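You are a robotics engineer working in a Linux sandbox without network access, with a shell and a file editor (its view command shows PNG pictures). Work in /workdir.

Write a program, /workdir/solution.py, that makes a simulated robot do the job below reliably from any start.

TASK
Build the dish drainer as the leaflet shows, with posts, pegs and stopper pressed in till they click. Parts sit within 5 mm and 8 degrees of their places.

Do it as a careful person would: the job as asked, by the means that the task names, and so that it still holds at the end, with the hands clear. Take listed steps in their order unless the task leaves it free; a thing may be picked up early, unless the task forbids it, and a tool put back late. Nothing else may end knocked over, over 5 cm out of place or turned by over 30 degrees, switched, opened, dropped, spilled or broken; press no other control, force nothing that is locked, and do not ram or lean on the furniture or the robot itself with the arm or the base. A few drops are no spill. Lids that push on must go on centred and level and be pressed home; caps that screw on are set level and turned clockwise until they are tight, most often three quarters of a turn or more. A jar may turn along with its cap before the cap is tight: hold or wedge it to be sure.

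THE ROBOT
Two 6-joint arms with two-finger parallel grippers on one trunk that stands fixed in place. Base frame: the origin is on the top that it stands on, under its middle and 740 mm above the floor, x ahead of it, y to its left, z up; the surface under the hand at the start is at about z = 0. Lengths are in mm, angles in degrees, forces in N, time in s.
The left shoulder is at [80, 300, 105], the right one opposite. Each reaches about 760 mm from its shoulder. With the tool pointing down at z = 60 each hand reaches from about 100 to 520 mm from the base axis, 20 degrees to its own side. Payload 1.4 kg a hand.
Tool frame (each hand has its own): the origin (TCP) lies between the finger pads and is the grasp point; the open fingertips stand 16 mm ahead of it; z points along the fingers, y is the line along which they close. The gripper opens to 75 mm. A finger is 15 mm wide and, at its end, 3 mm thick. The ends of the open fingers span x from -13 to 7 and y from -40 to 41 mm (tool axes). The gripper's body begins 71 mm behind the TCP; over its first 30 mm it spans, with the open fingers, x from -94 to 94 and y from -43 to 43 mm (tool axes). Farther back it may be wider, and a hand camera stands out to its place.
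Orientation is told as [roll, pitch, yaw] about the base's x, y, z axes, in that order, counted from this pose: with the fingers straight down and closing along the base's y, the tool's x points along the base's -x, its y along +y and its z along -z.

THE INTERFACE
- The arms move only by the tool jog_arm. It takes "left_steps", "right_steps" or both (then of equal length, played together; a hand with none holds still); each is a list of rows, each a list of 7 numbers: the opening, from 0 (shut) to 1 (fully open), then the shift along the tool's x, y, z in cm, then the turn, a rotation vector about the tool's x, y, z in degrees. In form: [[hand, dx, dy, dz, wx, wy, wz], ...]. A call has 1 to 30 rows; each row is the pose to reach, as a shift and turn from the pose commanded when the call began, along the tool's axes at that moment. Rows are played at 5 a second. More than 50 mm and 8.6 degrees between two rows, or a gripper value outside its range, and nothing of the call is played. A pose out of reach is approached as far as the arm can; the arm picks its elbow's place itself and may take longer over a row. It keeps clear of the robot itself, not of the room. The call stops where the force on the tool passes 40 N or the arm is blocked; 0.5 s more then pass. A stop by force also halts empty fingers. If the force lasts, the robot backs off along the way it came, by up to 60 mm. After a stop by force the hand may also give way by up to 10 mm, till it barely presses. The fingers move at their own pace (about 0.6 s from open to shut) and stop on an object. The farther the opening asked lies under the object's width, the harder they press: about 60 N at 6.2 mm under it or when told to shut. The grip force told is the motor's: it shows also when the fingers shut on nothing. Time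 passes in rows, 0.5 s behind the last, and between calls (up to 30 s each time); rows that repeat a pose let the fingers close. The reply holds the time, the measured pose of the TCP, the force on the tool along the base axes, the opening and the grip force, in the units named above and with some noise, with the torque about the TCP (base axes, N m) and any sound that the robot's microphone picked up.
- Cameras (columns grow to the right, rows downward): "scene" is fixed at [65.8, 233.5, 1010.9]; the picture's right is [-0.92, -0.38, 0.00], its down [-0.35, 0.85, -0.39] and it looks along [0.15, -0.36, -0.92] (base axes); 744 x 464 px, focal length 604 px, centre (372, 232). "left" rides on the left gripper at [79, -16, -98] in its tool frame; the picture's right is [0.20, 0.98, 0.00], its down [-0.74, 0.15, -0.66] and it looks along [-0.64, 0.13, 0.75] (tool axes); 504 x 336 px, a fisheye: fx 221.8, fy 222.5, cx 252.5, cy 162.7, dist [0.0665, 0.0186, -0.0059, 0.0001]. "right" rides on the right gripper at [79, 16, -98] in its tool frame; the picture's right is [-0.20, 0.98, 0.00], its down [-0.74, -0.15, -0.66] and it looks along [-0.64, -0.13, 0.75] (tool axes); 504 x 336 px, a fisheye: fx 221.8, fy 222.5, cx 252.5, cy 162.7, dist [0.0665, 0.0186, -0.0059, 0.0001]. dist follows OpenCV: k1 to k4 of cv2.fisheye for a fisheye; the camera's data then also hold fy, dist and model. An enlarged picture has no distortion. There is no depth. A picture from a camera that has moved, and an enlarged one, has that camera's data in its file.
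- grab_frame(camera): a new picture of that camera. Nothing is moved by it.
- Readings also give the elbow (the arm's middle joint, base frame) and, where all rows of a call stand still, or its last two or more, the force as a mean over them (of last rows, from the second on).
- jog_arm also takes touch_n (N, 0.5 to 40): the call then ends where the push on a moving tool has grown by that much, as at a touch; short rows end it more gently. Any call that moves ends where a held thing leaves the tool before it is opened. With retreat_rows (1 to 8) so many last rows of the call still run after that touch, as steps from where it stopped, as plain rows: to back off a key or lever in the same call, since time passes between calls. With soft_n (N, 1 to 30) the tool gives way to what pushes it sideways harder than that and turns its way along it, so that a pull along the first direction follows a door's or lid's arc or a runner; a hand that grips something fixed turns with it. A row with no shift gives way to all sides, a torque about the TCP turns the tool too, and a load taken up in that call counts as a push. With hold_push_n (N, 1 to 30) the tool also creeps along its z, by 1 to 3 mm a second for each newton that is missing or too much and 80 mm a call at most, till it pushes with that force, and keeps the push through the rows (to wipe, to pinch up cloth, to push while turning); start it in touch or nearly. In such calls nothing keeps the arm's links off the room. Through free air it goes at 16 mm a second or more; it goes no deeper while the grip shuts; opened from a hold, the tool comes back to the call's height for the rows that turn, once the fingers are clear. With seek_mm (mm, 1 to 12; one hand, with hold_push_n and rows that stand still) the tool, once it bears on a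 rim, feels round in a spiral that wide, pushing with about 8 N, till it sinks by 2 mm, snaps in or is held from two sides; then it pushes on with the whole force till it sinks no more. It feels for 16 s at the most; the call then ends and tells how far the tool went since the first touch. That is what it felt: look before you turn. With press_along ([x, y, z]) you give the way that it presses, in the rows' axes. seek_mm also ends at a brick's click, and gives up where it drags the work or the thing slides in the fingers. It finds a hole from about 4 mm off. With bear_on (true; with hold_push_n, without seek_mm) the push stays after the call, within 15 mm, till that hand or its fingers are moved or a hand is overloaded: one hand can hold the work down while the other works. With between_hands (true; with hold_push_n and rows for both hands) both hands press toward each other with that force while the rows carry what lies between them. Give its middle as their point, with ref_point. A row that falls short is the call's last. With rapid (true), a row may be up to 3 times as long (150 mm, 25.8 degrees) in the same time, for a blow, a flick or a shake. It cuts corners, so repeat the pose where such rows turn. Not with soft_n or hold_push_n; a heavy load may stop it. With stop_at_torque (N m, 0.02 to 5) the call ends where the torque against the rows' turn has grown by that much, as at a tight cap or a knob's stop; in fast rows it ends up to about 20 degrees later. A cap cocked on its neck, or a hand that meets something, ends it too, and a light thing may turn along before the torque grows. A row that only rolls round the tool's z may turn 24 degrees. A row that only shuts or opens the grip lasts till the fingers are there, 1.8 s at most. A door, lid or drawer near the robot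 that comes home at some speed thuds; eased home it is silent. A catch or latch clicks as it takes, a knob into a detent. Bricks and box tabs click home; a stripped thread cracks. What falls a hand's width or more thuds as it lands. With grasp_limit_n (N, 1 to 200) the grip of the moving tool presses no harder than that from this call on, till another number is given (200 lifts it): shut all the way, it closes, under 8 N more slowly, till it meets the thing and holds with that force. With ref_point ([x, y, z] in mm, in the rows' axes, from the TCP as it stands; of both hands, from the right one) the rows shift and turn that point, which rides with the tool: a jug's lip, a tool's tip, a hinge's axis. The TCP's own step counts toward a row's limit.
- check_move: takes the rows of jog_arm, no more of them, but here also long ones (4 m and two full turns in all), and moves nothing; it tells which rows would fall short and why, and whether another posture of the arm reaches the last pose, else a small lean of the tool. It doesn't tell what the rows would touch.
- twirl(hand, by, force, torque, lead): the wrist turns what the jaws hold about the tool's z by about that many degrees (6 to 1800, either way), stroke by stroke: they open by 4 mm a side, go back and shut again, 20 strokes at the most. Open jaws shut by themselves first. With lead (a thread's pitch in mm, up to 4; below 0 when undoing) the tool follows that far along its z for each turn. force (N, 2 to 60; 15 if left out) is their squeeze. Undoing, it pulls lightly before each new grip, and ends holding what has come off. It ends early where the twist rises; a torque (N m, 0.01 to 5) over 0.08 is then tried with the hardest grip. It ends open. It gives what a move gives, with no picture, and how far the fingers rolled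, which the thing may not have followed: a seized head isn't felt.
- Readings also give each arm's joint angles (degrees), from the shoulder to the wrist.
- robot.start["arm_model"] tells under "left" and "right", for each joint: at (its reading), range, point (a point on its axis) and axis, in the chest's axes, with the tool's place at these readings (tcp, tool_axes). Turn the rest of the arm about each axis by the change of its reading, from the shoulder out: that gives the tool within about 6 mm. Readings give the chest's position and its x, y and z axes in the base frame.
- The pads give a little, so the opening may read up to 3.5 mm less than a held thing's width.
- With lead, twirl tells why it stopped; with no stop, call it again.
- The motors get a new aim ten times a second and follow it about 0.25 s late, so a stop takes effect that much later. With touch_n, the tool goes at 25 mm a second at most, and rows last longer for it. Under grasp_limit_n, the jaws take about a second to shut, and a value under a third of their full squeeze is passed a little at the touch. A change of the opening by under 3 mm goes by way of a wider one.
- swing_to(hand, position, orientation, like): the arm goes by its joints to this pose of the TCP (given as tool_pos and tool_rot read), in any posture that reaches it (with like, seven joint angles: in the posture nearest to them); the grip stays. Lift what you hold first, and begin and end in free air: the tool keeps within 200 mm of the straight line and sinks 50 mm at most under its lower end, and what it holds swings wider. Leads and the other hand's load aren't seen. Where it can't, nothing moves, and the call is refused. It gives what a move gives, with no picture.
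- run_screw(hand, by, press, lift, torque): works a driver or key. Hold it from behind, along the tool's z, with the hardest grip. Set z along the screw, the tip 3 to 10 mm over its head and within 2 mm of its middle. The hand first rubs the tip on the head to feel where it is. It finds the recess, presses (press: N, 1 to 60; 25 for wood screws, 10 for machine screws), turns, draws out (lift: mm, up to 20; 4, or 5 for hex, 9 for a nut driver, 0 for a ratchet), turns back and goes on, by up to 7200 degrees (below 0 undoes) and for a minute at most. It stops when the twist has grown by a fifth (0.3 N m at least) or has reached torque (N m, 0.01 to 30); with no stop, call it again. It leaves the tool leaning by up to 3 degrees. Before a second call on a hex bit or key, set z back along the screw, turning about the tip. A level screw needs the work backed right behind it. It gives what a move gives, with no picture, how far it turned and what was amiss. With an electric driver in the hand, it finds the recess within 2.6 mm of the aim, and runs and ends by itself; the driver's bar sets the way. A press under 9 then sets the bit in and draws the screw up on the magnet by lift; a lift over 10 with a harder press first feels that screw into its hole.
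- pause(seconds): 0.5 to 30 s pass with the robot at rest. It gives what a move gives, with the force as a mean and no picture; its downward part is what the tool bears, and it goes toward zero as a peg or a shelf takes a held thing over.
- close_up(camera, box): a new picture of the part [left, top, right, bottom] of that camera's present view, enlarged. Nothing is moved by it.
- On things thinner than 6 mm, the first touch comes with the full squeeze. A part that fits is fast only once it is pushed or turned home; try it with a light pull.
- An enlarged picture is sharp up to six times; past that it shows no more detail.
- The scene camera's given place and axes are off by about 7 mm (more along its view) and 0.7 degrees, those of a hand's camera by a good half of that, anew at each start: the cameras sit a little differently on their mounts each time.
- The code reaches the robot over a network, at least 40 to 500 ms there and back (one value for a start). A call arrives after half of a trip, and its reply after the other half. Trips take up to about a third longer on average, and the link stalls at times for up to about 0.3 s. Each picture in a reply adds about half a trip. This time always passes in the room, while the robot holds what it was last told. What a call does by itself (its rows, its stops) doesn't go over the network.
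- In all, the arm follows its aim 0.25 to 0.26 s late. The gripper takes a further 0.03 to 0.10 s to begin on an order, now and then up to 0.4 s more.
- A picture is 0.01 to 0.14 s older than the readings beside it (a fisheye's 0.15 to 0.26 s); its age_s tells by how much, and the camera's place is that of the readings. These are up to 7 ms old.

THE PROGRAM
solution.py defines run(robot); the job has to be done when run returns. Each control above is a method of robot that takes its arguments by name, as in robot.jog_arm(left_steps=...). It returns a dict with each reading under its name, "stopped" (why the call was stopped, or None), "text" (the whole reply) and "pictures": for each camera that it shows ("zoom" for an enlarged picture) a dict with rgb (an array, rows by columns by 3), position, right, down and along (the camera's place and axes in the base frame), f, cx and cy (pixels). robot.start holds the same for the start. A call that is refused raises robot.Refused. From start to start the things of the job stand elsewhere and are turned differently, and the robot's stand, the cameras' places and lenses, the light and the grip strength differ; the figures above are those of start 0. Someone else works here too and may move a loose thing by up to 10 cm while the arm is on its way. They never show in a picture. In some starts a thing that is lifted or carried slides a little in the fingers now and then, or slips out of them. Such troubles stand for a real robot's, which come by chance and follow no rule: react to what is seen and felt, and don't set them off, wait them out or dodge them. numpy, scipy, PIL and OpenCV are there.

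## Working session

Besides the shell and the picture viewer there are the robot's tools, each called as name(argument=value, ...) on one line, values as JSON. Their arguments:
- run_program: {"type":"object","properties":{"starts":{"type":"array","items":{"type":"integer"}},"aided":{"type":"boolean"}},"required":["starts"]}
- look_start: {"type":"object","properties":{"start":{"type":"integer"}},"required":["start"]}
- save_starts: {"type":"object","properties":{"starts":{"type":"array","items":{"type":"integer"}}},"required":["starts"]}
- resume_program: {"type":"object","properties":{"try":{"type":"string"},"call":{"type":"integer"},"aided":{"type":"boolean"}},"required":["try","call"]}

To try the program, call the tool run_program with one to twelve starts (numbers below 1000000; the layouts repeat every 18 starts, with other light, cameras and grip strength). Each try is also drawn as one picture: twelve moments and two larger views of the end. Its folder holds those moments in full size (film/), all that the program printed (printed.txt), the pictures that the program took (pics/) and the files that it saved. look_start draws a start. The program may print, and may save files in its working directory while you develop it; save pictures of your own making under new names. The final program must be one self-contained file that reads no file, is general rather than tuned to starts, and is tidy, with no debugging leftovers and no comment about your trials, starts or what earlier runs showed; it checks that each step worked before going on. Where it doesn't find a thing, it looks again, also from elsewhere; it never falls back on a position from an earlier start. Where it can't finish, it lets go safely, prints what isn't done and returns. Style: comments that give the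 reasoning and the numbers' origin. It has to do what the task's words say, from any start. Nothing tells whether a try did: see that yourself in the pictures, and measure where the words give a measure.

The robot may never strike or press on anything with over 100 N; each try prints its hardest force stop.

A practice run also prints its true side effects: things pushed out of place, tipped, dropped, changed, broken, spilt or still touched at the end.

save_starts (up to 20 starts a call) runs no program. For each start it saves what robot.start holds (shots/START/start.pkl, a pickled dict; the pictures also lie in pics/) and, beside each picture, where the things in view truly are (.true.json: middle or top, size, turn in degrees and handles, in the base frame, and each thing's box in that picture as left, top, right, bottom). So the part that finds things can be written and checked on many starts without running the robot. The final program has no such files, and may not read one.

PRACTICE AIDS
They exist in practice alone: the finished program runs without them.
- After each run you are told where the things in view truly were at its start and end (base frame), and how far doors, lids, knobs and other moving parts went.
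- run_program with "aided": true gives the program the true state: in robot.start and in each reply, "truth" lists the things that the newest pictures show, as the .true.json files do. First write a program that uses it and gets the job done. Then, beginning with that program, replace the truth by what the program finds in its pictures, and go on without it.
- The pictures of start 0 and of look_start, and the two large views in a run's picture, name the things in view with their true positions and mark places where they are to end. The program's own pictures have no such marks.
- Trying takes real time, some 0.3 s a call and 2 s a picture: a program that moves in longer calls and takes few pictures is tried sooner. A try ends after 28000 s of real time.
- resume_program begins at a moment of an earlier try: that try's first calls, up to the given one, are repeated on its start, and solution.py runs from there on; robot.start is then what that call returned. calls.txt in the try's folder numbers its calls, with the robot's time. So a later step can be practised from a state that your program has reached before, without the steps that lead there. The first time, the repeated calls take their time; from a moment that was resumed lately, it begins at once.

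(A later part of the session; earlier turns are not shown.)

```bash
cd /workdir; cat src/g_plan.py
```

```text
# ---------------------------------------------------------------- planning

FAR = 40.0    # gaps wider than this don't matter
HOVER = 14.0  # a part arrives this far above its hole
# A rail is let go a little above its seat, since the fingertips reach almost to its underside.
EARLY = {'long rail': 1.0, 'short rail': 4.5}


def solid_gaps(balls, solids):
    gaps = np.full(len(balls), FAR)
    for T, half, r in solids:
        d = np.abs((balls[:, :3] - T[:3, 3]) @ T[:3, :3]) - half
        gaps = np.minimum(gaps, np.linalg.norm(np.maximum(d, 0), axis=1) + np.minimum(d.max(1), 0) - r - balls[:, 3])
    return gaps


def placed(kind, T):
    return [(T @ S, half, r) for S, half, r in SOLIDS[kind]]


def hidden(world, point, eyes, but):
    """Which of these cameras have a known thing in their line of sight to the point."""
    line = (point + unit(eyes - point)[:, None] * np.arange(15, 150, 5)[:, None]).reshape(-1, 3)
    solids = [solid for t in world.known() if t is not but and gap(t.pose(), pose(point))[0] < 200
              for solid in placed(t.kind, t.pose())]
    return solid_gaps(np.c_[line, np.zeros(len(line))], solids).reshape(len(eyes), -1).min(1) < 4


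class Room:
    """All that one arm has to keep clear of, as groups of solids."""

    def __init__(self, world, arm, but=(), other_arm=True):
        self.arm = arm
        things = [t for t in world.known() if t not in but and t.parent is not arm]
        other = world.other(arm)
        groups = [placed(t.kind, t.pose()) for t in things]
        groups += [MAST, FEET[other.name]]
        if other_arm:
            groups.append([slab(b[:3], [b[3] + 15] * 3, b[3] + 15) for b in other.bulk(other.true_angles(), False)])
        else:  # wherever it is sent, its upper arm stands about here
            groups.append([rod(other.base + [0, 0, 100], other.base + [0, 0, 400], 125)])
        if world.jars:  # the jars, and beyond them the rest of that kit with its leaflet
            edge = min(jar[1] for jar in world.jars)
            groups += [placed('jar', flat(x, y)) for x, y, _ in world.jars]
            groups.append([slab((420, edge + 330, 0), (280, 300, 140)), slab((640, edge + 300, 0), (110, 300, 270))])
        if not world.leaflet.known:  # its foot is nowhere nearer than 480
            groups += [placed('leaflet', flat(480, y)) for y in (-400, 0, 400)]
        a, b = world.wall or np.array([(0, -440, 0), (1, -440, 0)])  # if unseen, as near as the arm's foot allows
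        groups.append([slab(a - (0, 95, 0), (900, 100, 2000), 0, rz(math.degrees(math.atan2(*(b - a)[1::-1]))))])
        groups.append([slab((780, 0, 0), (100, 2000, 2000))])  # the back wall, nowhere nearer than 680
        self.groups = groups
        self.bounds = []
        for solids in groups:
            reach = np.array([[T[:3, 3] + s * (np.abs(T[:3, :3]) @ half + r) for s in (-1, 1)] for T, half, r in solids])
            self.bounds.append((reach[:, 0].min(0) - FAR, reach[:, 1].max(0) + FAR))

    def gaps(self, q, opening, load=None):
        """For each posture: the gap to each group, to the arm's own foot and upper arm, and to the table."""
        hand, limbs = self.arm.balls(q, opening)
        frames = links(self.arm.base, q)
        if load is not None:
            hand = np.concatenate([hand, carried(frames[6], load)], 1)
        balls = np.concatenate([hand, limbs], 1).reshape(-1, 4)
        low, high = (balls[:, :3] - balls[:, 3:]).T, (balls[:, :3] + balls[:, 3:]).T
        columns = []
        for solids, (lo, hi) in zip(self.groups, self.bounds):
            near = np.flatnonzero((low[2] < hi[2]) & (high[0] > lo[0]) & (low[0] < hi[0]) & (high[1] > lo[1]) & (low[1] < hi[1]))
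            gaps = np.full(len(balls), FAR)
            if len(near):
                gaps[near] = solid_gaps(balls[near], solids)
            columns.append(gaps.reshape(len(q), -1).min(1))
        columns.append(solid_gaps(hand.reshape(-1, 4), FEET[self.arm.name]).reshape(len(q), -1).min(1))
        up = (hand[..., :3] - frames[1][:, None, :3, 3]) @ frames[1][:, :3, :3]
        up[..., 2] -= np.clip(up[..., 2], 0, UPPER)
        columns.append((np.linalg.norm(up, axis=-1) - hand[..., 3] - 51).min(1))  # with the margin that the robot keeps
        columns.append((hand[..., 2] - hand[..., 3]).min(1) + 1.5)  # fingertips may graze the table
        return np.minimum(np.stack(columns, 1), FAR)

    def leeway(self, q):
        return leeway(q - self.arm.belief.x[self.arm.own[:6]])

    def way_up(self, q, height, opening):
        """Postures that raise the hand by that height: plumb, by the shoulder or by the elbow, whichever keeps clearest."""
        base, rises = self.arm.base, np.linspace(0, height, int(height / 15) + 2)[1:]
        ways = [np.array([lifted(base, q, rise, joint) for rise in rises]) for joint in (1, 2)]
        ways.append(angles(base, np.array([raised(links(base, q)[6], rise) for rise in rises])))
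        return min(ways, key=lambda way: (np.maximum(20 - self.gaps(way, opening, self.arm.load()), 0) ** 2).sum()
                   + 1e5 * (self.leeway(way).min() < min(self.leeway(q), 3) - 1))

    def detours(self, start, goal):
        """Via points to try: none; up to one level and across; and ever wilder ones by chance."""
        base, rng, tries = self.arm.base, np.random.default_rng(0), [[]]
        ends = [(q, links(base, q)[6]) for q in (start, goal)]
        for level in np.arange(min(T[2, 3] for _, T in ends) + 15, 330, 15):
            rises = [(q, T, level - T[2, 3]) for q, T in ends if level > T[2, 3] + 5]
            swung = [lifted(base, q, rise) for q, _, rise in rises]
            plumb = [angles(base, raised(T, rise)) for _, T, rise in rises]
            tries += [[a if self.leeway(a) > 3 else b for a, b in zip(plumb, swung)], swung]
        for k in range(400):  # raising the shoulder or the elbow lifts the hand
            size = math.radians(3 + k / 8)
            lifts = [-size * rng.uniform([0, -0.3, -0.5, 0, 0, 0], [0, 1.3, 1.3, 0, 0, 0])
                     + size * rng.normal(size=6) * [0.2, 0, 0, 0.4, 0.3, 0.5] * (k % 2) for _ in range(2)]
            shares = rng.uniform(0, 0.3, 2) * (k % 3 == 0)
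            tries.append([start + shares[0] * (goal - start) + lifts[0], goal + shares[1] * (start - goal) + lifts[1]])
        return [np.array([start, *[np.clip(v, JOINT_LOW + 0.1, JOINT_HIGH - 0.1) for v in vias], goal]) for vias in tries]

    def route(self, start, goal, opening, load):
        """A free way from start to goal, as legs of joint angles with the gap at each; None if there is none."""
        base, ends = self.arm.base, np.array([start, goal])
        end_gaps = self.gaps(ends, opening, load).min(1)
        if end_gaps[1] < -4:
            log('  route blocked', np.round(self.gaps(ends, opening, load)[1]))  # dbg
            return None
        end_points, least = links(base, ends)[6][:, :3, 3], min(end_gaps.min() - 1.5, 6)

        def leg(a, b, step):
            q = np.linspace(a, b, int(sweep(base, a, b) / step) + 2)
            return q, self.gaps(q, opening, load).min(1)

        def lack(q, gaps):
            """The mm missing to a gap of 22. Near an end that is itself tight, it is enough for the gap to grow."""
            away = np.linalg.norm(links(base, q)[6][:, None, :3, 3] - end_points, axis=-1)
            return max((np.minimum((end_gaps + 0.12 * away).min(1) - 1.5, 22) - gaps).max(), 0) + 100 * (gaps.min() < least)

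        def effort(stops):
            """What a way's height and winding are worth in such mm. A part is carried low, as it may fall."""
            return links(base, stops)[6][:, 2, 3].max() / (15 if len(load) else 50) + np.abs(np.diff(stops, axis=0)).sum()

        best = np.inf, None
        for cost, stops in sorted([(effort(stops), stops) for stops in self.detours(start, goal)], key=lambda way: way[0]):
            if cost >= best[0]:
                break
            worst = 0.0
            for step in (14, 5):  # coarsely first, which rules most ways out
                legs = []
                for a, b in zip(stops, stops[1:]):
                    if cost + worst < best[0]:
                        legs.append(leg(a, b, step))
                        worst = max(worst, lack(*legs[-1]))
            if cost + worst < best[0]:
                best = cost + worst, legs
        log('  route', len(best[1]), round(max(lack(*l) for l in best[1]), 1), round(min(g.min() for _, g in best[1]), 1), end_gaps, end_points[:, 2], round(max(links(base, q)[6][:, 2, 3].max() for q, _ in best[1])), len(load) > 0)  # dbg
        return best[1] if min(gaps.min() for _, gaps in best[1]) >= least else None


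def sweep(base, a, b):
    """About how far, in mm, the hand's parts travel from posture a to b."""
    T = links(base, np.linspace(a, b, 4))[6]
    shift = np.linalg.norm(np.diff(T[:, :3, 3], axis=0), axis=1).sum()
    return max(shift, 160 * np.abs(b - a).max())


class Grasp:
    """The tool's pose in the part's frame, the part's width there, and how much less it is liked."""

    def __init__(self, kind, G, width, cost, spare=6.0):
        self.kind, self.G, self.width, self.cost = kind, G, width, cost
        self.opening = min(width + 2 * spare, 75.0)

    def moved(self, G):
        return Grasp(self.kind, G, self.width, self.cost, (self.opening - self.width) / 2)

    @cached_property
    def back(self):
        """How far back along its axis the open hand is clear of the part by more than it may be off."""
        balls = finger_balls(self.opening)
        balls = np.vstack([balls, balls * [1, 0, 1, 1]])
        return next((d for d in range(30, 90, 6)
                     if solid_gaps(carried(self.G @ pose((0, 0, -d)), balls), SOLIDS[self.kind]).min() > 10), 90)

    @cached_property
    def balls(self):
        """The hand, open and shut, in the part's frame. Its big parts get a margin."""
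        palm = palm_balls(self.opening, 0) + [0, 0, 0, 10]
        return carried(self.G, np.vstack([finger_balls(self.opening), finger_balls(self.width), palm]))


def rail_grasps(kind, step, leans, width, height, turn):
    """Across a rail that is that wide and high as it lies, with the fingertips 3 mm short of the table."""
    hole, found = TIPS[kind][0, 0], []
    for x in np.linspace(4 - hole, hole - 4, int(2 * hole / step) + 1):
        for lean in leans:
            z = 3 + 16 * math.cos(math.radians(lean)) + 6 * abs(math.sin(math.radians(lean))) - height / 2
            # Near the middle, an error in the hand's turn counts least; the camera sees 80 mm to its side.
            cost = (lean / 30) ** 2 + (x / 75) ** 2 + 0.7 * soft(x + hole, 70, 100) + abs(turn) / 30
            found.append(Grasp(kind, pose((x, 0, RAIL / 2), rx(turn)) @ tool_pose((0, 0, z), 0, lean), width, cost, 4.0))
    return found


def upright_grasps(kind):
    found = []
    if kind in PLUGGED:
        # Height, width there, and a cost: high grips guide the plug less well and are for tight places.
        spots = {'post': [(44, 16, 0)], 'peg': [(50, 15.7, 0), (68, 15, 0.3), (86, 14.5, 0.8)],
                 'stopper': [(38, 14.4, 0), (42, 14.4, 2), (46, 14.4, 5)]}[kind]
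        found = [Grasp(kind, tool_pose((0, 0, height), 0, lean), width, cost + ((lean - 12) / 18) ** 2, 4 if cost > 1 else 6)
                 for height, width, cost in spots for lean in (-20, -10, 0, 5, 10, 20, 28, 35, 42, 50)]
    elif kind == 'hoop':  # across the top bar, about which the hand may also roll
        for y, z, rolls in ((0, 74, (0, 15, -15, 30, -30, 42, -42)), (-30, 69, (0,)), (30, 69, (0,))):
            found += [Grasp(kind, pose((0, y, z), ry(roll)) @ tool_pose((0, 0, 0), 90, lean), 10,
                            ((lean - 5) / 25) ** 2 + (roll / 25) ** 2 + abs(y) / 30, 4.5)
                      for roll in rolls for lean in (-30, -15, 0, 10, 20, 30, 40)]
    elif kind == 'cup':  # round the whole cup, or pinching one wall
        for yaw, half in ((0, 27), (90, 23)):
            for lean in (-30, -15, 0, 12, 24, 35, 45):
                cost = ((lean - 8) / 25) ** 2
                found.append(Grasp(kind, tool_pose((0, 0, 74), yaw, lean), 2 * half, cost))
                found += [Grasp(kind, flat(0, 0, yaw) @ tool_pose((0, s * (half - 1.5), 79), 0, lean), 2.5, cost + 1.5, 7)
                          for s in (1, -1)]
    else:
        found = rail_grasps(kind, 14, (-30, -15, 0, 12, 24, 35, 45), 18, RAIL, 0)
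    return found


def lying_grasps(kind):
    """Grasps for a part that has toppled. The other hand then has to take it over."""
    if kind in RAILS:
        return [g for turn in (90, -90) for g in rail_grasps(kind, 39, (-25, 0, 25), RAIL, 18, turn)]
    # Where on the part, the hand's heading, the width there, and how high that spot lies above the table.
    spots = {'stopper': [((0, 0, 4), 0, 10, 11), ((0, 0, 30), 0, 14.4, 7.5)],
             'post': [((0, 0, z), 0, width, 8) for z, width in ((5, 10), (24, 16), (43, 16), (72, 8.2))],
             'peg': [((0, 0, z), 0, width, 7.5) for z, width in ((24, 16.7), (55, 15.5), (88, 14.4))],
             'hoop': [((0, y, z), 0, 10, 5.5) for y in (LEG, -LEG) for z in (25, 45)],
             'cup': [((0, 0, z), yaw, width, 20) for z in (18, 50) for yaw, width in ((0, 51), (90, 43))]}[kind]
    found = []
    for at, yaw, width, height in spots:
        for slant in (-30, -15, 0, 15, 30):
            reach = min((height - 1 - 6 * abs(math.sin(math.radians(slant)))) / math.cos(math.radians(slant)), 16)
            found += [Grasp(kind, tool_pose(at, yaw, side * (90 + slant)) @ pose((0, 0, reach - 16)), width,
                            3 + (slant / 25) ** 2, 5) for side in (1, -1)]
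    if kind == 'hoop':
        found += [Grasp(kind, pose((0, 0, 75.5), ry(roll)) @ tool_pose((0, 0, 12.5), 90, lean), 10, 3.5, 5)
                  for roll in (90, -90) for lean in (-15, 0, 15)]
    if kind == 'cup':  # upside down
        found += [Grasp(kind, tool_pose((0, 0, 8), yaw, 180 + slant), width, 3 + (slant / 25) ** 2)
                  for yaw, width in ((0, 50), (90, 42)) for slant in (-30, -15, 0, 15, 30)]
    return found


@cache
def grasps(kind):
    return upright_grasps(kind) + lying_grasps(kind)


def spins(kind, step):
    """The turns after which a part looks the same."""
    return np.array([flat(0, 0, a) for a in np.arange(0, 360, step if kind in PLUGGED else 180)])


def crowding(gaps, ease):
    """A cost for gaps under 10 mm. The last column is the table, which fingertips may come close to."""
    blocked = (gaps.min(1) < 0.5 - ease) | (gaps[:, -1] < -2.5)
    eased = gaps + np.eye(gaps.shape[1])[-1] * 7
    return np.where(blocked, np.inf, 6 * (np.maximum(1 - eased / 10, 0) ** 2).sum(1))


def rate(world, arm, part, T, options, lift, ease=0.0):
    """For each grasp: the cost of handling the part at pose T, and the best of its spins.

    All shapes have a few mm of margin; `ease` gives up that much of it, and some of the joints' leeway.
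    """
    turns, bold = spins(part.kind, 7.5 if ease else 15), min(ease, 3)
    room = Room(world, arm, [part], other_arm=False)
    costs = np.full((len(options), len(turns)), np.inf)
    own = placed(part.kind, T)
    for k, grasp in enumerate(options):
        at, balls = T @ turns @ grasp.G, carried(T @ turns, grasp.balls[grasp.balls[:, 3] < 12])
        ok = np.flatnonzero((at[:, 2, 2] < -0.55) & ((balls[..., 2] - balls[..., 3]).min(1) > -1 - bold))
        if not len(ok):
            continue
        steps = [at @ pose((0, 0, -share * grasp.back)) for share in (0, 0.5, 1)] + [raised(at, lift / 2), raised(at, lift)]
        q = angles(arm.base, np.array(steps))
        room_left = room.leeway(q).min(0)
        ok = ok[room_left[ok] > 4 - bold]
        if not len(ok):
            continue
        cost = 3 * soft(room_left[ok], 18, 4) ** 2 + ((q[0, ok, 4:] / [0.8, 1.6]) ** 2).sum(1)
        empty = q[:3, ok].reshape(-1, 6)
        itself = solid_gaps(arm.balls(empty, grasp.opening)[0].reshape(-1, 4), own).reshape(3, len(ok), -1).min((0, 2))
        gaps = np.vstack([room.gaps(empty, grasp.opening), room.gaps(q[3:, ok].reshape(-1, 6), grasp.width)])
        cost += crowding(gaps.reshape(5, len(ok), -1).min(0), ease)
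        if part.kind in PLUGGED:  # the hand's camera should see the plug
            cost += 4 * hidden(world, T[:3, 3] + (0, 0, lift - 5), (steps[-1][ok] @ arm.camera.local)[:, :3, 3], part)
        costs[k, ok] = np.where(itself > 1 - bold, cost, np.inf)
    return costs.min(1), turns[costs.argmin(1)]


def lift_of(part):
    """How far a part has to rise to be clear of its hole, or of what it rests on."""
    return 12 + (DEPTH[part.kind] if part.parent or part.astray else 10)


def rate_putting(world, arm, part, seat, options, ease=0.0):
    early = EARLY.get(part.kind, 0.0)
    return rate(world, arm, part, raised(world.tray.pose() @ seat, early), options, DEPTH[part.kind] + HOVER - early, ease)


def ball_gap(A, B):
    return (cdist(A[:, :3], B[:, :3]) - A[:, 3:] - B[:, 3]).min()


def sharing(first, second):
    """For each spin of the second grasp: the cost of having both hands on the part."""
    gaps = np.array([ball_gap(first.balls, B) for B in carried(spins(first.kind, 45), second.balls)])
    return np.where(gaps > 1, 10 + 8 * soft(gaps, 14, 0) ** 2, np.inf)


@cache
def sharing_table(kind):
    options = grasps(kind)
    table = np.full((len(options),) * 2, np.inf)
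    for i, j in zip(*np.triu_indices(len(options), 1)):
        table[i, j] = table[j, i] = sharing(options[i], options[j]).min()
    return table


def onward(world, arm, part, seat, handovers, ease):
    """For each grasp in this arm: the cost of getting the part into its seat with up to so many handovers."""
    options = grasps(part.kind)
    costs = rate_putting(world, arm, part, seat, options, ease)[0]
    if handovers:
        later = onward(world, world.other(arm), part, seat, handovers - 1, ease)
        costs = np.minimum(costs, (sharing_table(part.kind) + later).min(1))
    return costs + [grasp.cost for grasp in options]


class Plan:
    """One arm takes a part; `spin` turns the part's frame to the grasp's. In a handover, the giver has a posture too."""

    def __init__(self, cost, part, arm, grasp, spin, giving=None):
        self.cost, self.part, self.arm, self.grasp, self.spin, self.giving = cost, part, arm, grasp, spin, giving
        self.back = grasp.back if giving is None else grasp.back + 25

    def at(self, short=0.0):
        """The tool's pose at the grasp, or that far short of it."""
        return self.part.pose() @ self.spin @ self.grasp.G @ pose((0, 0, -short))

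    def opening(self, world):
        """The opening that leaves the fingers as far from the part as from its neighbours, up to 9 mm."""
        if self.giving is not None:
            return self.grasp.opening
        room = Room(world, self.arm, [self.part], other_arm=False)
        q = angles(self.arm.base, np.array([self.at(share * self.back) for share in (0, 0.5, 1)]))
        options = np.minimum(np.linspace(self.grasp.opening, self.grasp.width + 18, 6), 75)
        return float(max(options, key=lambda wide: min((wide - self.grasp.width) / 2, room.gaps(q, wide)[:, :-1].min() - 2)))


def plan_picking(world, part, seat, handovers, ease, tried):
    """The cheapest way over both arms and all grasps to pick up a part for that seat, or None.

    `tried` counts how often each arm and grasp has been planned for that seat; repeats cost more.
    """
    best, options = None, grasps(part.kind)
    for arm in world.arms.values():
        total, turns = rate(world, arm, part, part.pose(), options, lift_of(part), ease)
        if np.isfinite(total).any():
            total += onward(world, arm, part, seat, handovers, ease) + [1.5 * tried.count((arm, g)) for g in options]
            k = int(total.argmin())
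            if np.isfinite(total[k]) and (best is None or total[k] < best.cost):
                best = Plan(float(total[k]), part, arm, options[k], turns[k])
    return best


def meeting_place(world, giver, held, grasp, spin):
    """A plan for the other arm to take the giver's part with that grasp, somewhere in the air; or None."""
    taker, part, n = world.other(giver), giver.held, 6000
    rng = np.random.default_rng(0)
    T = np.tile(np.eye(4), (n, 1, 1))
    T[:, :3, :3], T[:, :3, 3] = Rotation.random(n, rng).as_matrix(), rng.uniform((220, -120, 150), (380, 120, 300), (n, 3))
    back = pose((0, 0, -grasp.back - 25))
    moves = [(arm, angles(arm.base, np.array([T @ G, T @ G @ back])), Room(world, arm, [part], False))
             for arm, G in ((giver, held.G), (taker, spin @ grasp.G))]
    room_left = np.min([room.leeway(q).min(0) for _, q, room in moves], 0)
    # Low and near the robot, a part that falls does least harm.
    cost = 3 * soft(room_left, 45, 8) ** 2 + T[:, 2, 3] / 150 + T[:, 0, 3] / 150
    for k in np.argsort(np.where(room_left > 8, cost, np.inf))[:min(80, (room_left > 8).sum())]:
        giving, (taking, waiting) = moves[0][1][0, k], moves[1][1][:, k]
        if (all(room.gaps(q[:, k], 60, arm.load()).min() > 25 for arm, q, room in moves)
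                and ball_gap(np.vstack(taker.balls(waiting, grasp.opening)), giver.bulk(giving, False)) > 19
                and ball_gap(taker.balls(taking, grasp.opening)[1], giver.bulk(giving)) > 25
                and ball_gap(giver.balls(giving, held.opening)[1], taker.bulk(taking)) > 25):
            return Plan(float(cost[k]), part, taker, grasp, spin, giving)
    return None


def plan_handover(world, giver, held, seat):
    """How the other arm takes over the giver's part so that it gets nearer to its seat, or None."""
    part = giver.held
    options, turns = grasps(part.kind), spins(part.kind, 45)
    shared = np.array([sharing(held, grasp) for grasp in options])
    for ease in (0.0, 3.0):
        total = shared + onward(world, world.other(giver), part, seat, 1, ease)[:, None]
        for k in np.argsort(total, axis=None)[:min(30, np.isfinite(total).sum())]:
            plan = meeting_place(world, giver, held, options[k // len(turns)], turns[k % len(turns)])
            if plan:
                return plan
    return None


def plan_unloading(world, arm, standing):
    """A tool pose that brings the held part down to just above an empty piece of the table, or None.

    With `standing` the part is upright there; else it comes down as it is held.
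    """
    spots = GRID[::10, ::10].reshape(-1, 2)
    spots = spots[(spots[:, 0] > 110) & (spots[:, 1] < world.left_edge() - 70) & (np.linalg.norm(spots - arm.base[:2], axis=1) < 520)]
    facing = np.array([flat(*p, math.degrees(math.atan2(*(p - arm.base[:2])[::-1]))) for p in spots])
    if standing:
        holds = [flat(0, 0, turn) @ inv(arm.held.relative()) for turn in range(0, 360, 20)]
    else:
        holds = [tool_pose((0, 0, 0), turn, lean) for lean in (0, 20) for turn in range(-90, 91, 30)]
    balls, room, best = np.vstack([arm.load(), finger_balls(arm.opening)]), Room(world, arm, other_arm=False), (-9, None)
    for hold in holds:
        down = carried(hold, balls)
        T = facing @ raised(hold, 1.5 - (down[:, 2] - down[:, 3]).min())
        q = angles(arm.base, np.array([T, raised(T, 50)]))
        ok = np.flatnonzero(room.leeway(q).min(0) > 8)
        if len(ok):
            gaps = room.gaps(q[:, ok].reshape(-1, 6), arm.opening + 14, arm.load())[:, :-1].reshape(2, len(ok), -1).min((0, 2))
            # Roomy, at a handy reach, and towards the middle, where both arms get at it.
            merit = (gaps - np.abs(spots[ok, 1]) / 100 - np.abs(np.linalg.norm(spots[ok] - arm.base[:2], axis=1) - 340) / 15
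                     - 3 * (q[0, ok, 4:] ** 2).sum(1))
            merit[gaps < 4] = -np.inf
            best = max(best, (merit.max(), T[ok[merit.argmax()]]), key=lambda option: option[0])
    return best[1]


def vantage(world, arm, point, seed, distance, unlike=None):
    """A posture from which the hand's camera has the point in plain view, with its cost; or None.

    It looks past the other arm if that one is at work, and from another side than a camera at `unlike`.
    """
    rng, n = np.random.default_rng(seed), 5000
    other = world.other(arm)
    slant, far = np.radians(rng.uniform(0, 65 if other.held else 50, n)), distance * rng.uniform(0.75, 1.3, n)
    looks = Rotation.from_euler('ZYZ', np.c_[rng.uniform(0, 2 * np.pi, n), np.pi - slant,
                                             rng.uniform(0, 2 * np.pi, n)]).as_matrix()
    C = np.tile(np.eye(4), (n, 1, 1))
    C[:, :3, 3] = point - looks[:, :, 2] * far[:, None]
    C[:, :3, :3] = looks @ rx(-19)  # the clear part of the picture lies 19 degrees above its middle
    T = C @ inv(arm.camera.local)
    q = angles(arm.base, T)
    room = Room(world, arm, other_arm=bool(other.held))
    cost = ((slant / 0.45) ** 2 + ((far / distance - 1) / 0.25) ** 2 + ((q[:, 4:] / [0.7, 2.0]) ** 2).sum(1)
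            + 0.4 * np.abs(q - arm.q).max(1) + 4 * soft(-arm.side * T[:, 1, 3], 0, 150) + rng.uniform(0, 0.5, n))
    if unlike is not None:
        cost += 8 * soft(looks[:, :, 2] @ unit(point - unlike), 0.6, 0.95)
    # At 150 mm the fingers pass over all that may stand unseen on the table.
    ok = np.flatnonzero((room.leeway(q) > 6) & (T[:, 2, 3] > 150) & (T[:, 0, 3] < 480))
    if other.held:
        balls = np.vstack(other.balls(other.true_angles(), other.opening))
        along = np.maximum((point - balls[:, :3]) @ looks[ok, :, 2].T, 0)
        aside = np.sqrt(np.maximum(((point - balls[:, :3]) ** 2).sum(1)[:, None] - along ** 2, 0))
        ok = ok[(aside - balls[:, 3:] > 6 + 0.08 * along).all(0)]
    if unlike is not None and len(ok):
        cost[ok] += 12 * hidden(world, point, C[ok, :3, 3], other.held)
    ok = ok[np.argsort(cost[ok])[:150]]
    if len(ok):
        ok = ok[room.gaps(q[ok], 75).min(1) > 25]
    return (float(cost[ok[0]]), q[ok[0]]) if len(ok) else None


def arm_gap(a, qa, b, qb):
    """The least gap between arm a in each of its postures and arm b in any of its own."""
    return np.array([ball_gap(A, b.bulk(qb).reshape(-1, 4)) for A in a.bulk(qa)])


def parking(world, arm, heading, postures):
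    """A high, drawn-in posture near that heading which leaves the other arm room for its postures."""
    q = np.radians([[h, shoulder, elbow, 92, 0, 0] for h in range(-90, 91, 10) for shoulder, elbow in ((-14, 92), (-45, 90))])
    want = 0.5 * (arm.q[0] + 0.3 * arm.side) if heading is None else math.radians(heading)
    gaps = Room(world, arm, other_arm=False).gaps(q, 75, arm.load()).min(1)
    cost = np.abs(q[:, 0] - want) - 0.3 * q[:, 1] + 10 * soft(gaps, 35, 0) ** 2 + 100 * (gaps < 8)
    return q[(cost + 10 * soft(arm_gap(arm, q, world.other(arm), postures), 120, 0) ** 2).argmin()]
```

```bash
cd /workdir; cat src/e_world.py
```

```text
# ---------------------------------------------------------------- what is known
# The joints' readings are off by degrees and the cameras by millimetres, while the holes leave
# about 2 mm. So one Kalman filter holds all unknowns (each arm's errors, the cameras' mounts,
# every thing's pose), and each picture corrects them together.

class Belief:
    def __init__(self):
        self.x, self.P = np.zeros(0), np.zeros((0, 0))

    def add(self, cov, mean=0.0):
        """New unknowns; returns their indices."""
        own = len(self.x) + np.arange(len(cov))
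        self.x, self.P = np.r_[self.x, mean + np.zeros(len(cov))], block_diag(self.P, cov)
        return own

    def fade(self, own, keep, cov):
        """Keeps a share of what is known about these unknowns and adds doubt."""
        self.x[own] *= keep
        self.P[own] *= np.reshape(keep, (-1, 1))
        self.P[:, own] *= keep
        self.P[np.ix_(own, own)] += cov

    def slope(self, model, used, x):
        """The pose that `model` gives for x, and how it moves with each of the unknowns used."""
        T, J = model(x), np.zeros((6, len(x)))
        for i in used:
            y = x.copy()
            y[i] += 1e-5
            J[:, i] = twist(T, model(y)) / 1e-5
        return T, J

    def update(self, model, used, fit):
        """Takes in a fit of the pose that `model` predicts; iterated, as first guesses are far off."""
        # Lens and shape models are good to about 0.15 mm and 0.05 degrees, however many edges match.
        thin = np.linalg.inv(np.eye(6) + fit.info @ spread(0.15, 0.05))
        info, pull, x = thin @ fit.info, thin @ fit.pull, self.x
        for _ in range(4):
            T, J = self.slope(model, used, x)
            gain = self.P @ J.T @ np.linalg.inv(np.eye(6) + info @ J @ self.P @ J.T)
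            last, x = x, self.x + gain @ (pull - info @ (twist(fit.T, T) + J @ (self.x - x)))
            if np.abs(J @ (x - last) * [1, 1, 1, 200, 200, 200]).max() < 1.0:
                break
        P = self.P - gain @ info @ J @ self.P
        self.x, self.P = x, (P + P.T) / 2


class Thing:
    """Sits at `local` in its parent's frame (the base frame without one), nudged by six unknowns."""

    def __init__(self, belief, kind, parent=None, local=None, cov=np.eye(6)):
        self.belief, self.kind = belief, kind
        self.own = belief.add(cov)
        self.parent, self.local = parent, local
        self.hint = 0.0, None  # while it is sought: how likely a place is, and the place
        self.last = None       # its pose when it was lost; from then on it may lie in any way
        self.leads, self.shots = [], []  # the poses in which it may lie, and the pictures that suggest them
        self.home = False      # it sits in its seat and needs nothing more
        self.given_up = False  # a whole search didn't find it

    def put(self, parent, local, cov):
        self.parent, self.local = parent, local
        self.belief.fade(self.own, 0.0, 0.0)
        self.loosen(cov)

    def loosen(self, cov):
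        """Adds doubt. A round part's spin can't be seen and doesn't matter, so it is held still."""
        free = np.r_[np.ones(5), self.kind not in PLUGGED]
        self.belief.fade(self.own, 1.0, cov * np.outer(free, free))

    def lose(self):
        self.last = self.pose()
        self.hint, self.leads, self.shots = (0.1, self.middle(self.last) * [1, 1, 0]), [], []
        self.parent, self.local, self.home = None, None, False

    def middle(self, T):
        return apply(T, np.vstack(self.shape.pieces)).mean(0)

    @property
    def shape(self):
        state = 'sunk ' if isinstance(self.parent, Thing) else ''
        if self.parent is None and self.known:
            state = 'laid ' if self.local[2, 2] > 0.7 else 'rolled ' if self.local[2, 1] > 0.7 else ''
        return SHAPES.get(state + self.kind, SHAPES[self.kind])

    @property
    def astray(self):
        return self.last is not None and self.kind in FALLEN

    @property
    def known(self):
        return self.local is not None and (not isinstance(self.parent, Thing) or self.parent.known)

    def relative(self, x=None):
        return nudged(self.local, (self.belief.x if x is None else x)[self.own])

    def pose(self, x=None):
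        return self.relative(x) if self.parent is None else self.parent.pose(x) @ self.relative(x)

    def unknowns(self):
        return self.own if self.parent is None else np.r_[self.own, self.parent.unknowns()]


def level(cov, T):
    """A covariance meant for an upright thing, for one that lies as T."""
    return moved_to(cov, pose(R=T[:3, :3].T))


class Arm:
    """An arm's readings and its errors. True angles = read angles + offset + sag + play + slack."""

    # Degrees, as hand pictures of the tray show them. Sag is per 100 mm of the hand's lever; play
    # counts against the last motion; slack is what is left over and changes with every move.
    OFFSET = [1.0, 1.0, 1.2, 2.0, 2.0, 2.0]
    SAG, SAG_DOUBT = [0, 0.05, 0.05, 0.8, 0.9, 0.2], [0.01, 0.15, 0.25, 0.4, 0.4, 0.3]
    PLAY, PLAY_DOUBT = [-0.13, 0, 0, -0.03, -0.08, -0.05], [0.06, 0.03, 0.03, 0.05, 0.05, 0.04]
    SLACK = [0.08, 0.04, 0.04, 0.07, 0.07, 0.09]

    def __init__(self, belief, name, start):
        self.belief, self.name, self.base = belief, name, BASES[name]
        self.side = np.sign(self.base[1])
        doubts = np.radians(self.OFFSET + self.SAG_DOUBT + self.PLAY_DOUBT + self.SLACK)
        self.own = belief.add(np.diag(doubts ** 2), np.radians([0] * 6 + self.SAG + self.PLAY + [0] * 6))
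        self.way = np.zeros(6)  # -1 to 1: on which side each joint's play is taken up
        self.read = read_pose(start, name)
        self.q = angles(self.base, self.read)
        self.lever = self.levers(self.q)
        self.opening = start[name + '_grip_width']
        mount = inv(self.read) @ View.placed(start['pictures'][name])
        self.camera = Thing(belief, 'camera', self, mount, spread(3.0, 0.4))
        self.held = None

    def levers(self, q):
        frames = links(self.base, q)
        weight_at = frames[6][..., :3, 3] - 120 * frames[6][..., :3, 2]
        return np.stack([np.cross(F[..., :3, axis], weight_at - F[..., :3, 3])[..., 2]
                         for F, (_, axis) in zip(frames, CHAIN)], -1) / -100

    def error(self, lever, way, x=None):
        offset, sag, play, slack = (self.belief.x if x is None else x)[self.own].reshape(4, 6)
        return offset + sag * lever + play * way + slack

    def true_angles(self, x=None):
        return self.q + self.error(self.lever, self.way, x)

    def reading_for(self, q, way=0.0):
        """What the joints read when they truly stand at q."""
        return q - self.error(self.levers(q - self.belief.x[self.own[:6]]), way)

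    def pose(self, x=None):
        return links(self.base, self.true_angles(x))[6]

    def unknowns(self):
        return self.own

    def pass_through(self, q):
        travel = np.degrees(np.abs(q - self.q))
        self.way = np.clip(self.way + np.degrees(q - self.q) / 0.15, -1, 1)
        keep = np.exp(-travel / 3)
        self.belief.fade(self.own[18:], keep, np.diag(np.radians(self.SLACK) ** 2 * (1 - keep ** 2)))
        # The offsets themselves differ a little from posture to posture.
        self.belief.fade(self.own[:6], 1.0, np.diag(np.radians(0.06) ** 2 * travel / 60))
        self.q = q

    def set_slack(self, degrees):
        """Starts the slack anew: wide while a touch may bend the arm, narrow afterwards."""
        self.belief.fade(self.own[18:], 0.0, np.diag(np.radians(degrees) ** 2))

    def absorb(self, read):
        self.read = read
        self.pass_through(angles(self.base, read))
        self.lever = self.levers(self.q)

    def balls(self, q, opening):
        """The hand's balls and the links' balls at true angles q."""
        frames = links(self.base, q)
        hand = carried(frames[6], np.vstack([finger_balls(opening), palm_balls(opening, self.side)]))
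        return hand, np.concatenate([carried(frames[k], b) for k, b in LINK_BALLS.items()], -2)

    def load(self):
        """The held part's balls in the tool's frame."""
        return carried(self.held.relative(), part_balls(self.held.kind)) if self.held else np.zeros((0, 4))

    def bulk(self, q, loaded=True):
        """The whole arm as a few big balls."""
        frames, half = links(self.base, q), self.opening / 2
        hand = [palm_balls(self.opening, self.side), [(-3, 0, 0, half + 16), (-15, 0, -32, half + 28)]]
        return np.concatenate([carried(frames[6], np.vstack(hand + [self.load()] * loaded))]
                              + [carried(frames[k], b) for k, b in LINK_BALLS.items()], -2)


class Shot:
    """A picture, its camera, and where the robot itself is in the way. Good until that camera moves."""

    def __init__(self, world, name, pic, whole=None):
        self.name, self.pic, self.view = name, pic, View(pic, whole and whole.view.gain)
        self.arm = world.arms.get(name)
        self.camera = self.arm.camera if self.arm else world.scene
        self.aim = inv(whole.view.given) @ self.view.given if whole else np.eye(4)
        mask = np.zeros((self.view.h, self.view.w), np.uint8)
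        back = inv(self.pose())
        for arm in world.arms.values():
            hand, limbs = arm.balls(arm.true_angles(), arm.opening)
            if arm is self.arm:
                fingers = Shape('black', finger_pieces(arm.opening) + [block(48, 75, -100, -62, at=(-42, 0))])
                for _, _, uv in silhouettes(self.view, fingers, back @ arm.pose()):
                    cv2.fillPoly(mask, [uv], 1, shift=4)
                    cv2.polylines(mask, [uv], True, 1, int(self.view.f[0] / 60), shift=4)
            balls = carried(back, limbs[:6] if arm is self.arm else np.vstack([hand, limbs]))
            balls = balls[balls[:, 2] > balls[:, 3]]
            far = balls[:, 2] if self.view.dist is None else np.linalg.norm(balls[:, :3], axis=1)
            radii = self.view.f[0] * (balls[:, 3] + 4) / far
            for uv, r in zip(np.clip(self.view.project(balls[:, :3]), -4000, 4000), radii):
                cv2.circle(mask, (int(uv[0]), int(uv[1])), int(r + 1), 1, -1)
        self.blocked = mask > 0

    def fill_from(self, earlier):
        """Fills in what the arms hide now from an earlier picture of the same fixed camera."""
        now, then = (np.minimum(cv2.distanceTransform((~s.blocked).astype(np.uint8), cv2.DIST_L2, 3), 30)
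                     for s in (self, earlier))
        both = (now >= 30) & (then >= 30)
        old = earlier.view.rgb * self.view.rgb[both].mean(0) / earlier.view.rgb[both].mean(0)
        share = cv2.blur((then > now).astype(np.float32), (5, 5))[..., None]
        rgb = np.clip(share * old + (1 - share) * self.view.rgb, 0, 255).astype(np.uint8)
        self.view, self.blocked = View({**self.pic, 'rgb': rgb}), self.blocked & earlier.blocked
        return self

    def frozen(self):
        """A copy that stays good after the camera has moved."""
        kept = copy.copy(self)
        kept.camera = Thing(Belief(), 'camera', None, self.camera.pose())
        return kept

    def pose(self, x=None):
        return self.camera.pose(x) @ self.aim

    def pixels(self, points):
        return self.view.project(apply(inv(self.pose()), points))

    def shows(self, points):
        """Which points lie in the picture, with no arm in front."""
        uv = self.pixels(points)
        ahead = apply(inv(self.pose()), points)[..., 2] > 10
        px = np.clip(uv, 0, [self.view.w - 1, self.view.h - 1]).astype(int)
        return ahead & self.view.inside(uv) & ~self.blocked[px[..., 1], px[..., 0]]

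    def on_level(self, uv, z):
        """Where the rays through these pixels meet the height z."""
        C = self.pose()
        d = self.view.rays(uv) @ C[:3, :3].T
        return C[:3, 3] + d * ((z - C[2, 3]) / np.minimum(d[..., 2:], -0.05))


KIT = {'tray': 1, 'leaflet': 1, 'holder': 1, 'rack': 1, 'long rail': 2, 'short rail': 2, 'cup': 2, 'stopper': 1,
       'hoop': 6, 'post': 4, 'peg': 2}


class World:
    def __init__(self, start):
        self.belief = Belief()
        self.arms = {name: Arm(self.belief, name, start) for name in BASES}
        self.scene = Thing(self.belief, 'camera', None, View.placed(start['pictures']['scene']), spread((6, 6, 9), 0.7))
        self.things = [Thing(self.belief, kind) for kind, count in KIT.items() for _ in range(count)]
        self.tray, self.leaflet, self.holder, self.rack = self.things[:4]
        for part, place in zip(self.all('post') + self.all('peg'), HOLDER_PLACES[1:]):
            part.put(self.holder, place, IN_HOLE[part.kind])
        for part, place in zip(self.all('hoop'), RACK_PLACES):
            part.put(self.rack, place, IN_HOLE[part.kind])
        # The jars and the wall are kept as rays of the scene camera, so that they follow its corrections.
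        self.jar_rays, self.wall_rays = [], []

    def rays_to(self, points):
        return list(apply(inv(self.scene.pose()), np.reshape(points, (-1, 3))))

    def on_rays(self, rays, z):
        C = self.scene.pose()
        return [C[:3, 3] + d * (z - C[2, 3]) / d[2] for d in np.reshape(rays, (-1, 3)) @ C[:3, :3].T]

    @property
    def jars(self):
        return self.on_rays(self.jar_rays, JAR_LID)

    @property
    def wall(self):
        """Two points on the foot of the wall that bounds the table on the right, if it was seen."""
        return self.on_rays(self.wall_rays, 0.0)

    def right_edge(self):
        return np.mean(self.wall, 0)[1] if self.wall else -740.0

    def all(self, kind):
        return [t for t in self.things if t.kind == kind]

    def known(self):
        return [t for t in self.things if t.known]

    def loose(self):
        """The things that stand on the table by themselves, or are to be sought there."""
        return [t for t in self.things if t.parent is None]

    def standing_in(self, thing):
        return [t for t in self.things if t.parent is thing]

    def other(self, arm):
        return next(a for a in self.arms.values() if a is not arm)

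    def free_places(self, part):
        """The places in the tray, the rack or the holder that fit this part and are empty."""
        places = [(self.tray, seat) for kind, seat in SEATS if kind == part.kind]
        places += [(self.rack, seat) for seat in RACK_PLACES if part.kind == 'hoop']
        places += [(self.holder, seat) for seat in HOLDER_PLACES if part.kind in PLUGGED]
        return [(board, seat) for board, seat in places if board.known and self.occupant(board, seat) is None]

    def occupant(self, board, seat):
        return next((t for t in self.standing_in(board) if gap(t.local, seat)[0] < 1), None)

    def done(self, seat):
        part = self.occupant(self.tray, seat)
        return part is not None and part.home

    def left_edge(self):
        """Where the neighbouring kit begins."""
        return min([jar[1] for jar in self.jars] + [570]) + 30

    def absorb(self, reply):
        for name, arm in self.arms.items():
            arm.absorb(read_pose(reply, name))
            arm.opening = reply[name + '_grip_width']

    def doubt(self, arm, q, thing):
        """By how many mm the thing's place would be unsure, seen from the hand in posture q."""
        lever = arm.levers(q)
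        reading = q - arm.error(lever, 0.0)
        _, J = self.belief.slope(lambda x: inv(links(arm.base, reading + arm.error(lever, 0.0, x))[6]) @ thing.pose(x),
                                 np.union1d(arm.own, thing.unknowns()), self.belief.x)
        return math.sqrt(np.trace(J[:3] @ self.belief.P @ J[:3].T))

    def hiding(self, shot, T, size, but=()):
        """Silhouettes of the things that may hide or border something of that size at camera-frame pose T."""
        back, layers = inv(shot.pose()), []
        for other in self.known():
            S = back @ other.pose()
            apart = math.acos(min(float(unit(S[:3, 3]) @ unit(T[:3, 3])), 1.0))
            reach = size / np.linalg.norm(T[:3, 3]) + extent(other.shape) / np.linalg.norm(S[:3, 3])
            if other not in but and other.kind != 'leaflet' and apart < reach:
                layers.append((other.shape.colour, silhouettes(shot.view, other.shape, S)))
        return layers

    def match(self, shot, thing, extra=0.0, along=(), cov=None):
        """Fits a thing, and the things `along` with it, near where it is believed to be."""
        prior = inv(shot.pose()) @ thing.pose()
        body = Body(thing.shape, *[(t.shape, inv(thing.pose()) @ t.pose()) for t in along])
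        others = self.hiding(shot, prior, extent(thing.shape), [thing, *along])
        if cov is None:
            _, J = self.belief.slope(*self.model(shot, thing), self.belief.x)
            cov = J @ self.belief.P @ J.T + spread(0.2, 0.1) + extra
        return locate(shot.view, body, prior, cov, others, shot.blocked)

    @staticmethod
    def model(shot, thing):
        return (lambda x: inv(shot.pose(x)) @ thing.pose(x)), np.union1d(shot.camera.unknowns(), thing.unknowns())

    def accept(self, shot, thing, fit):
        self.belief.update(*self.model(shot, thing), fit)

    def calibrate(self, shot):
        """The fingers' outline tells how the camera sits on the hand."""
        arm = shot.arm
        prior, J = self.belief.slope(*self.model(shot, arm), self.belief.x)
        below = np.zeros_like(shot.blocked)
        below[int(0.68 * shot.view.h):] = True  # there the fingers merge with the gripper's body
        fit = locate(shot.view, Body(Shape('black', finger_pieces(arm.opening))), prior,
                     J @ self.belief.P @ J.T, (), below)
        if fit.share > 0.5:
            self.accept(shot, arm, fit)
        return fit


def extent(shape):
    return max(float(np.linalg.norm(piece, axis=1).max()) for piece in shape.pieces)
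```

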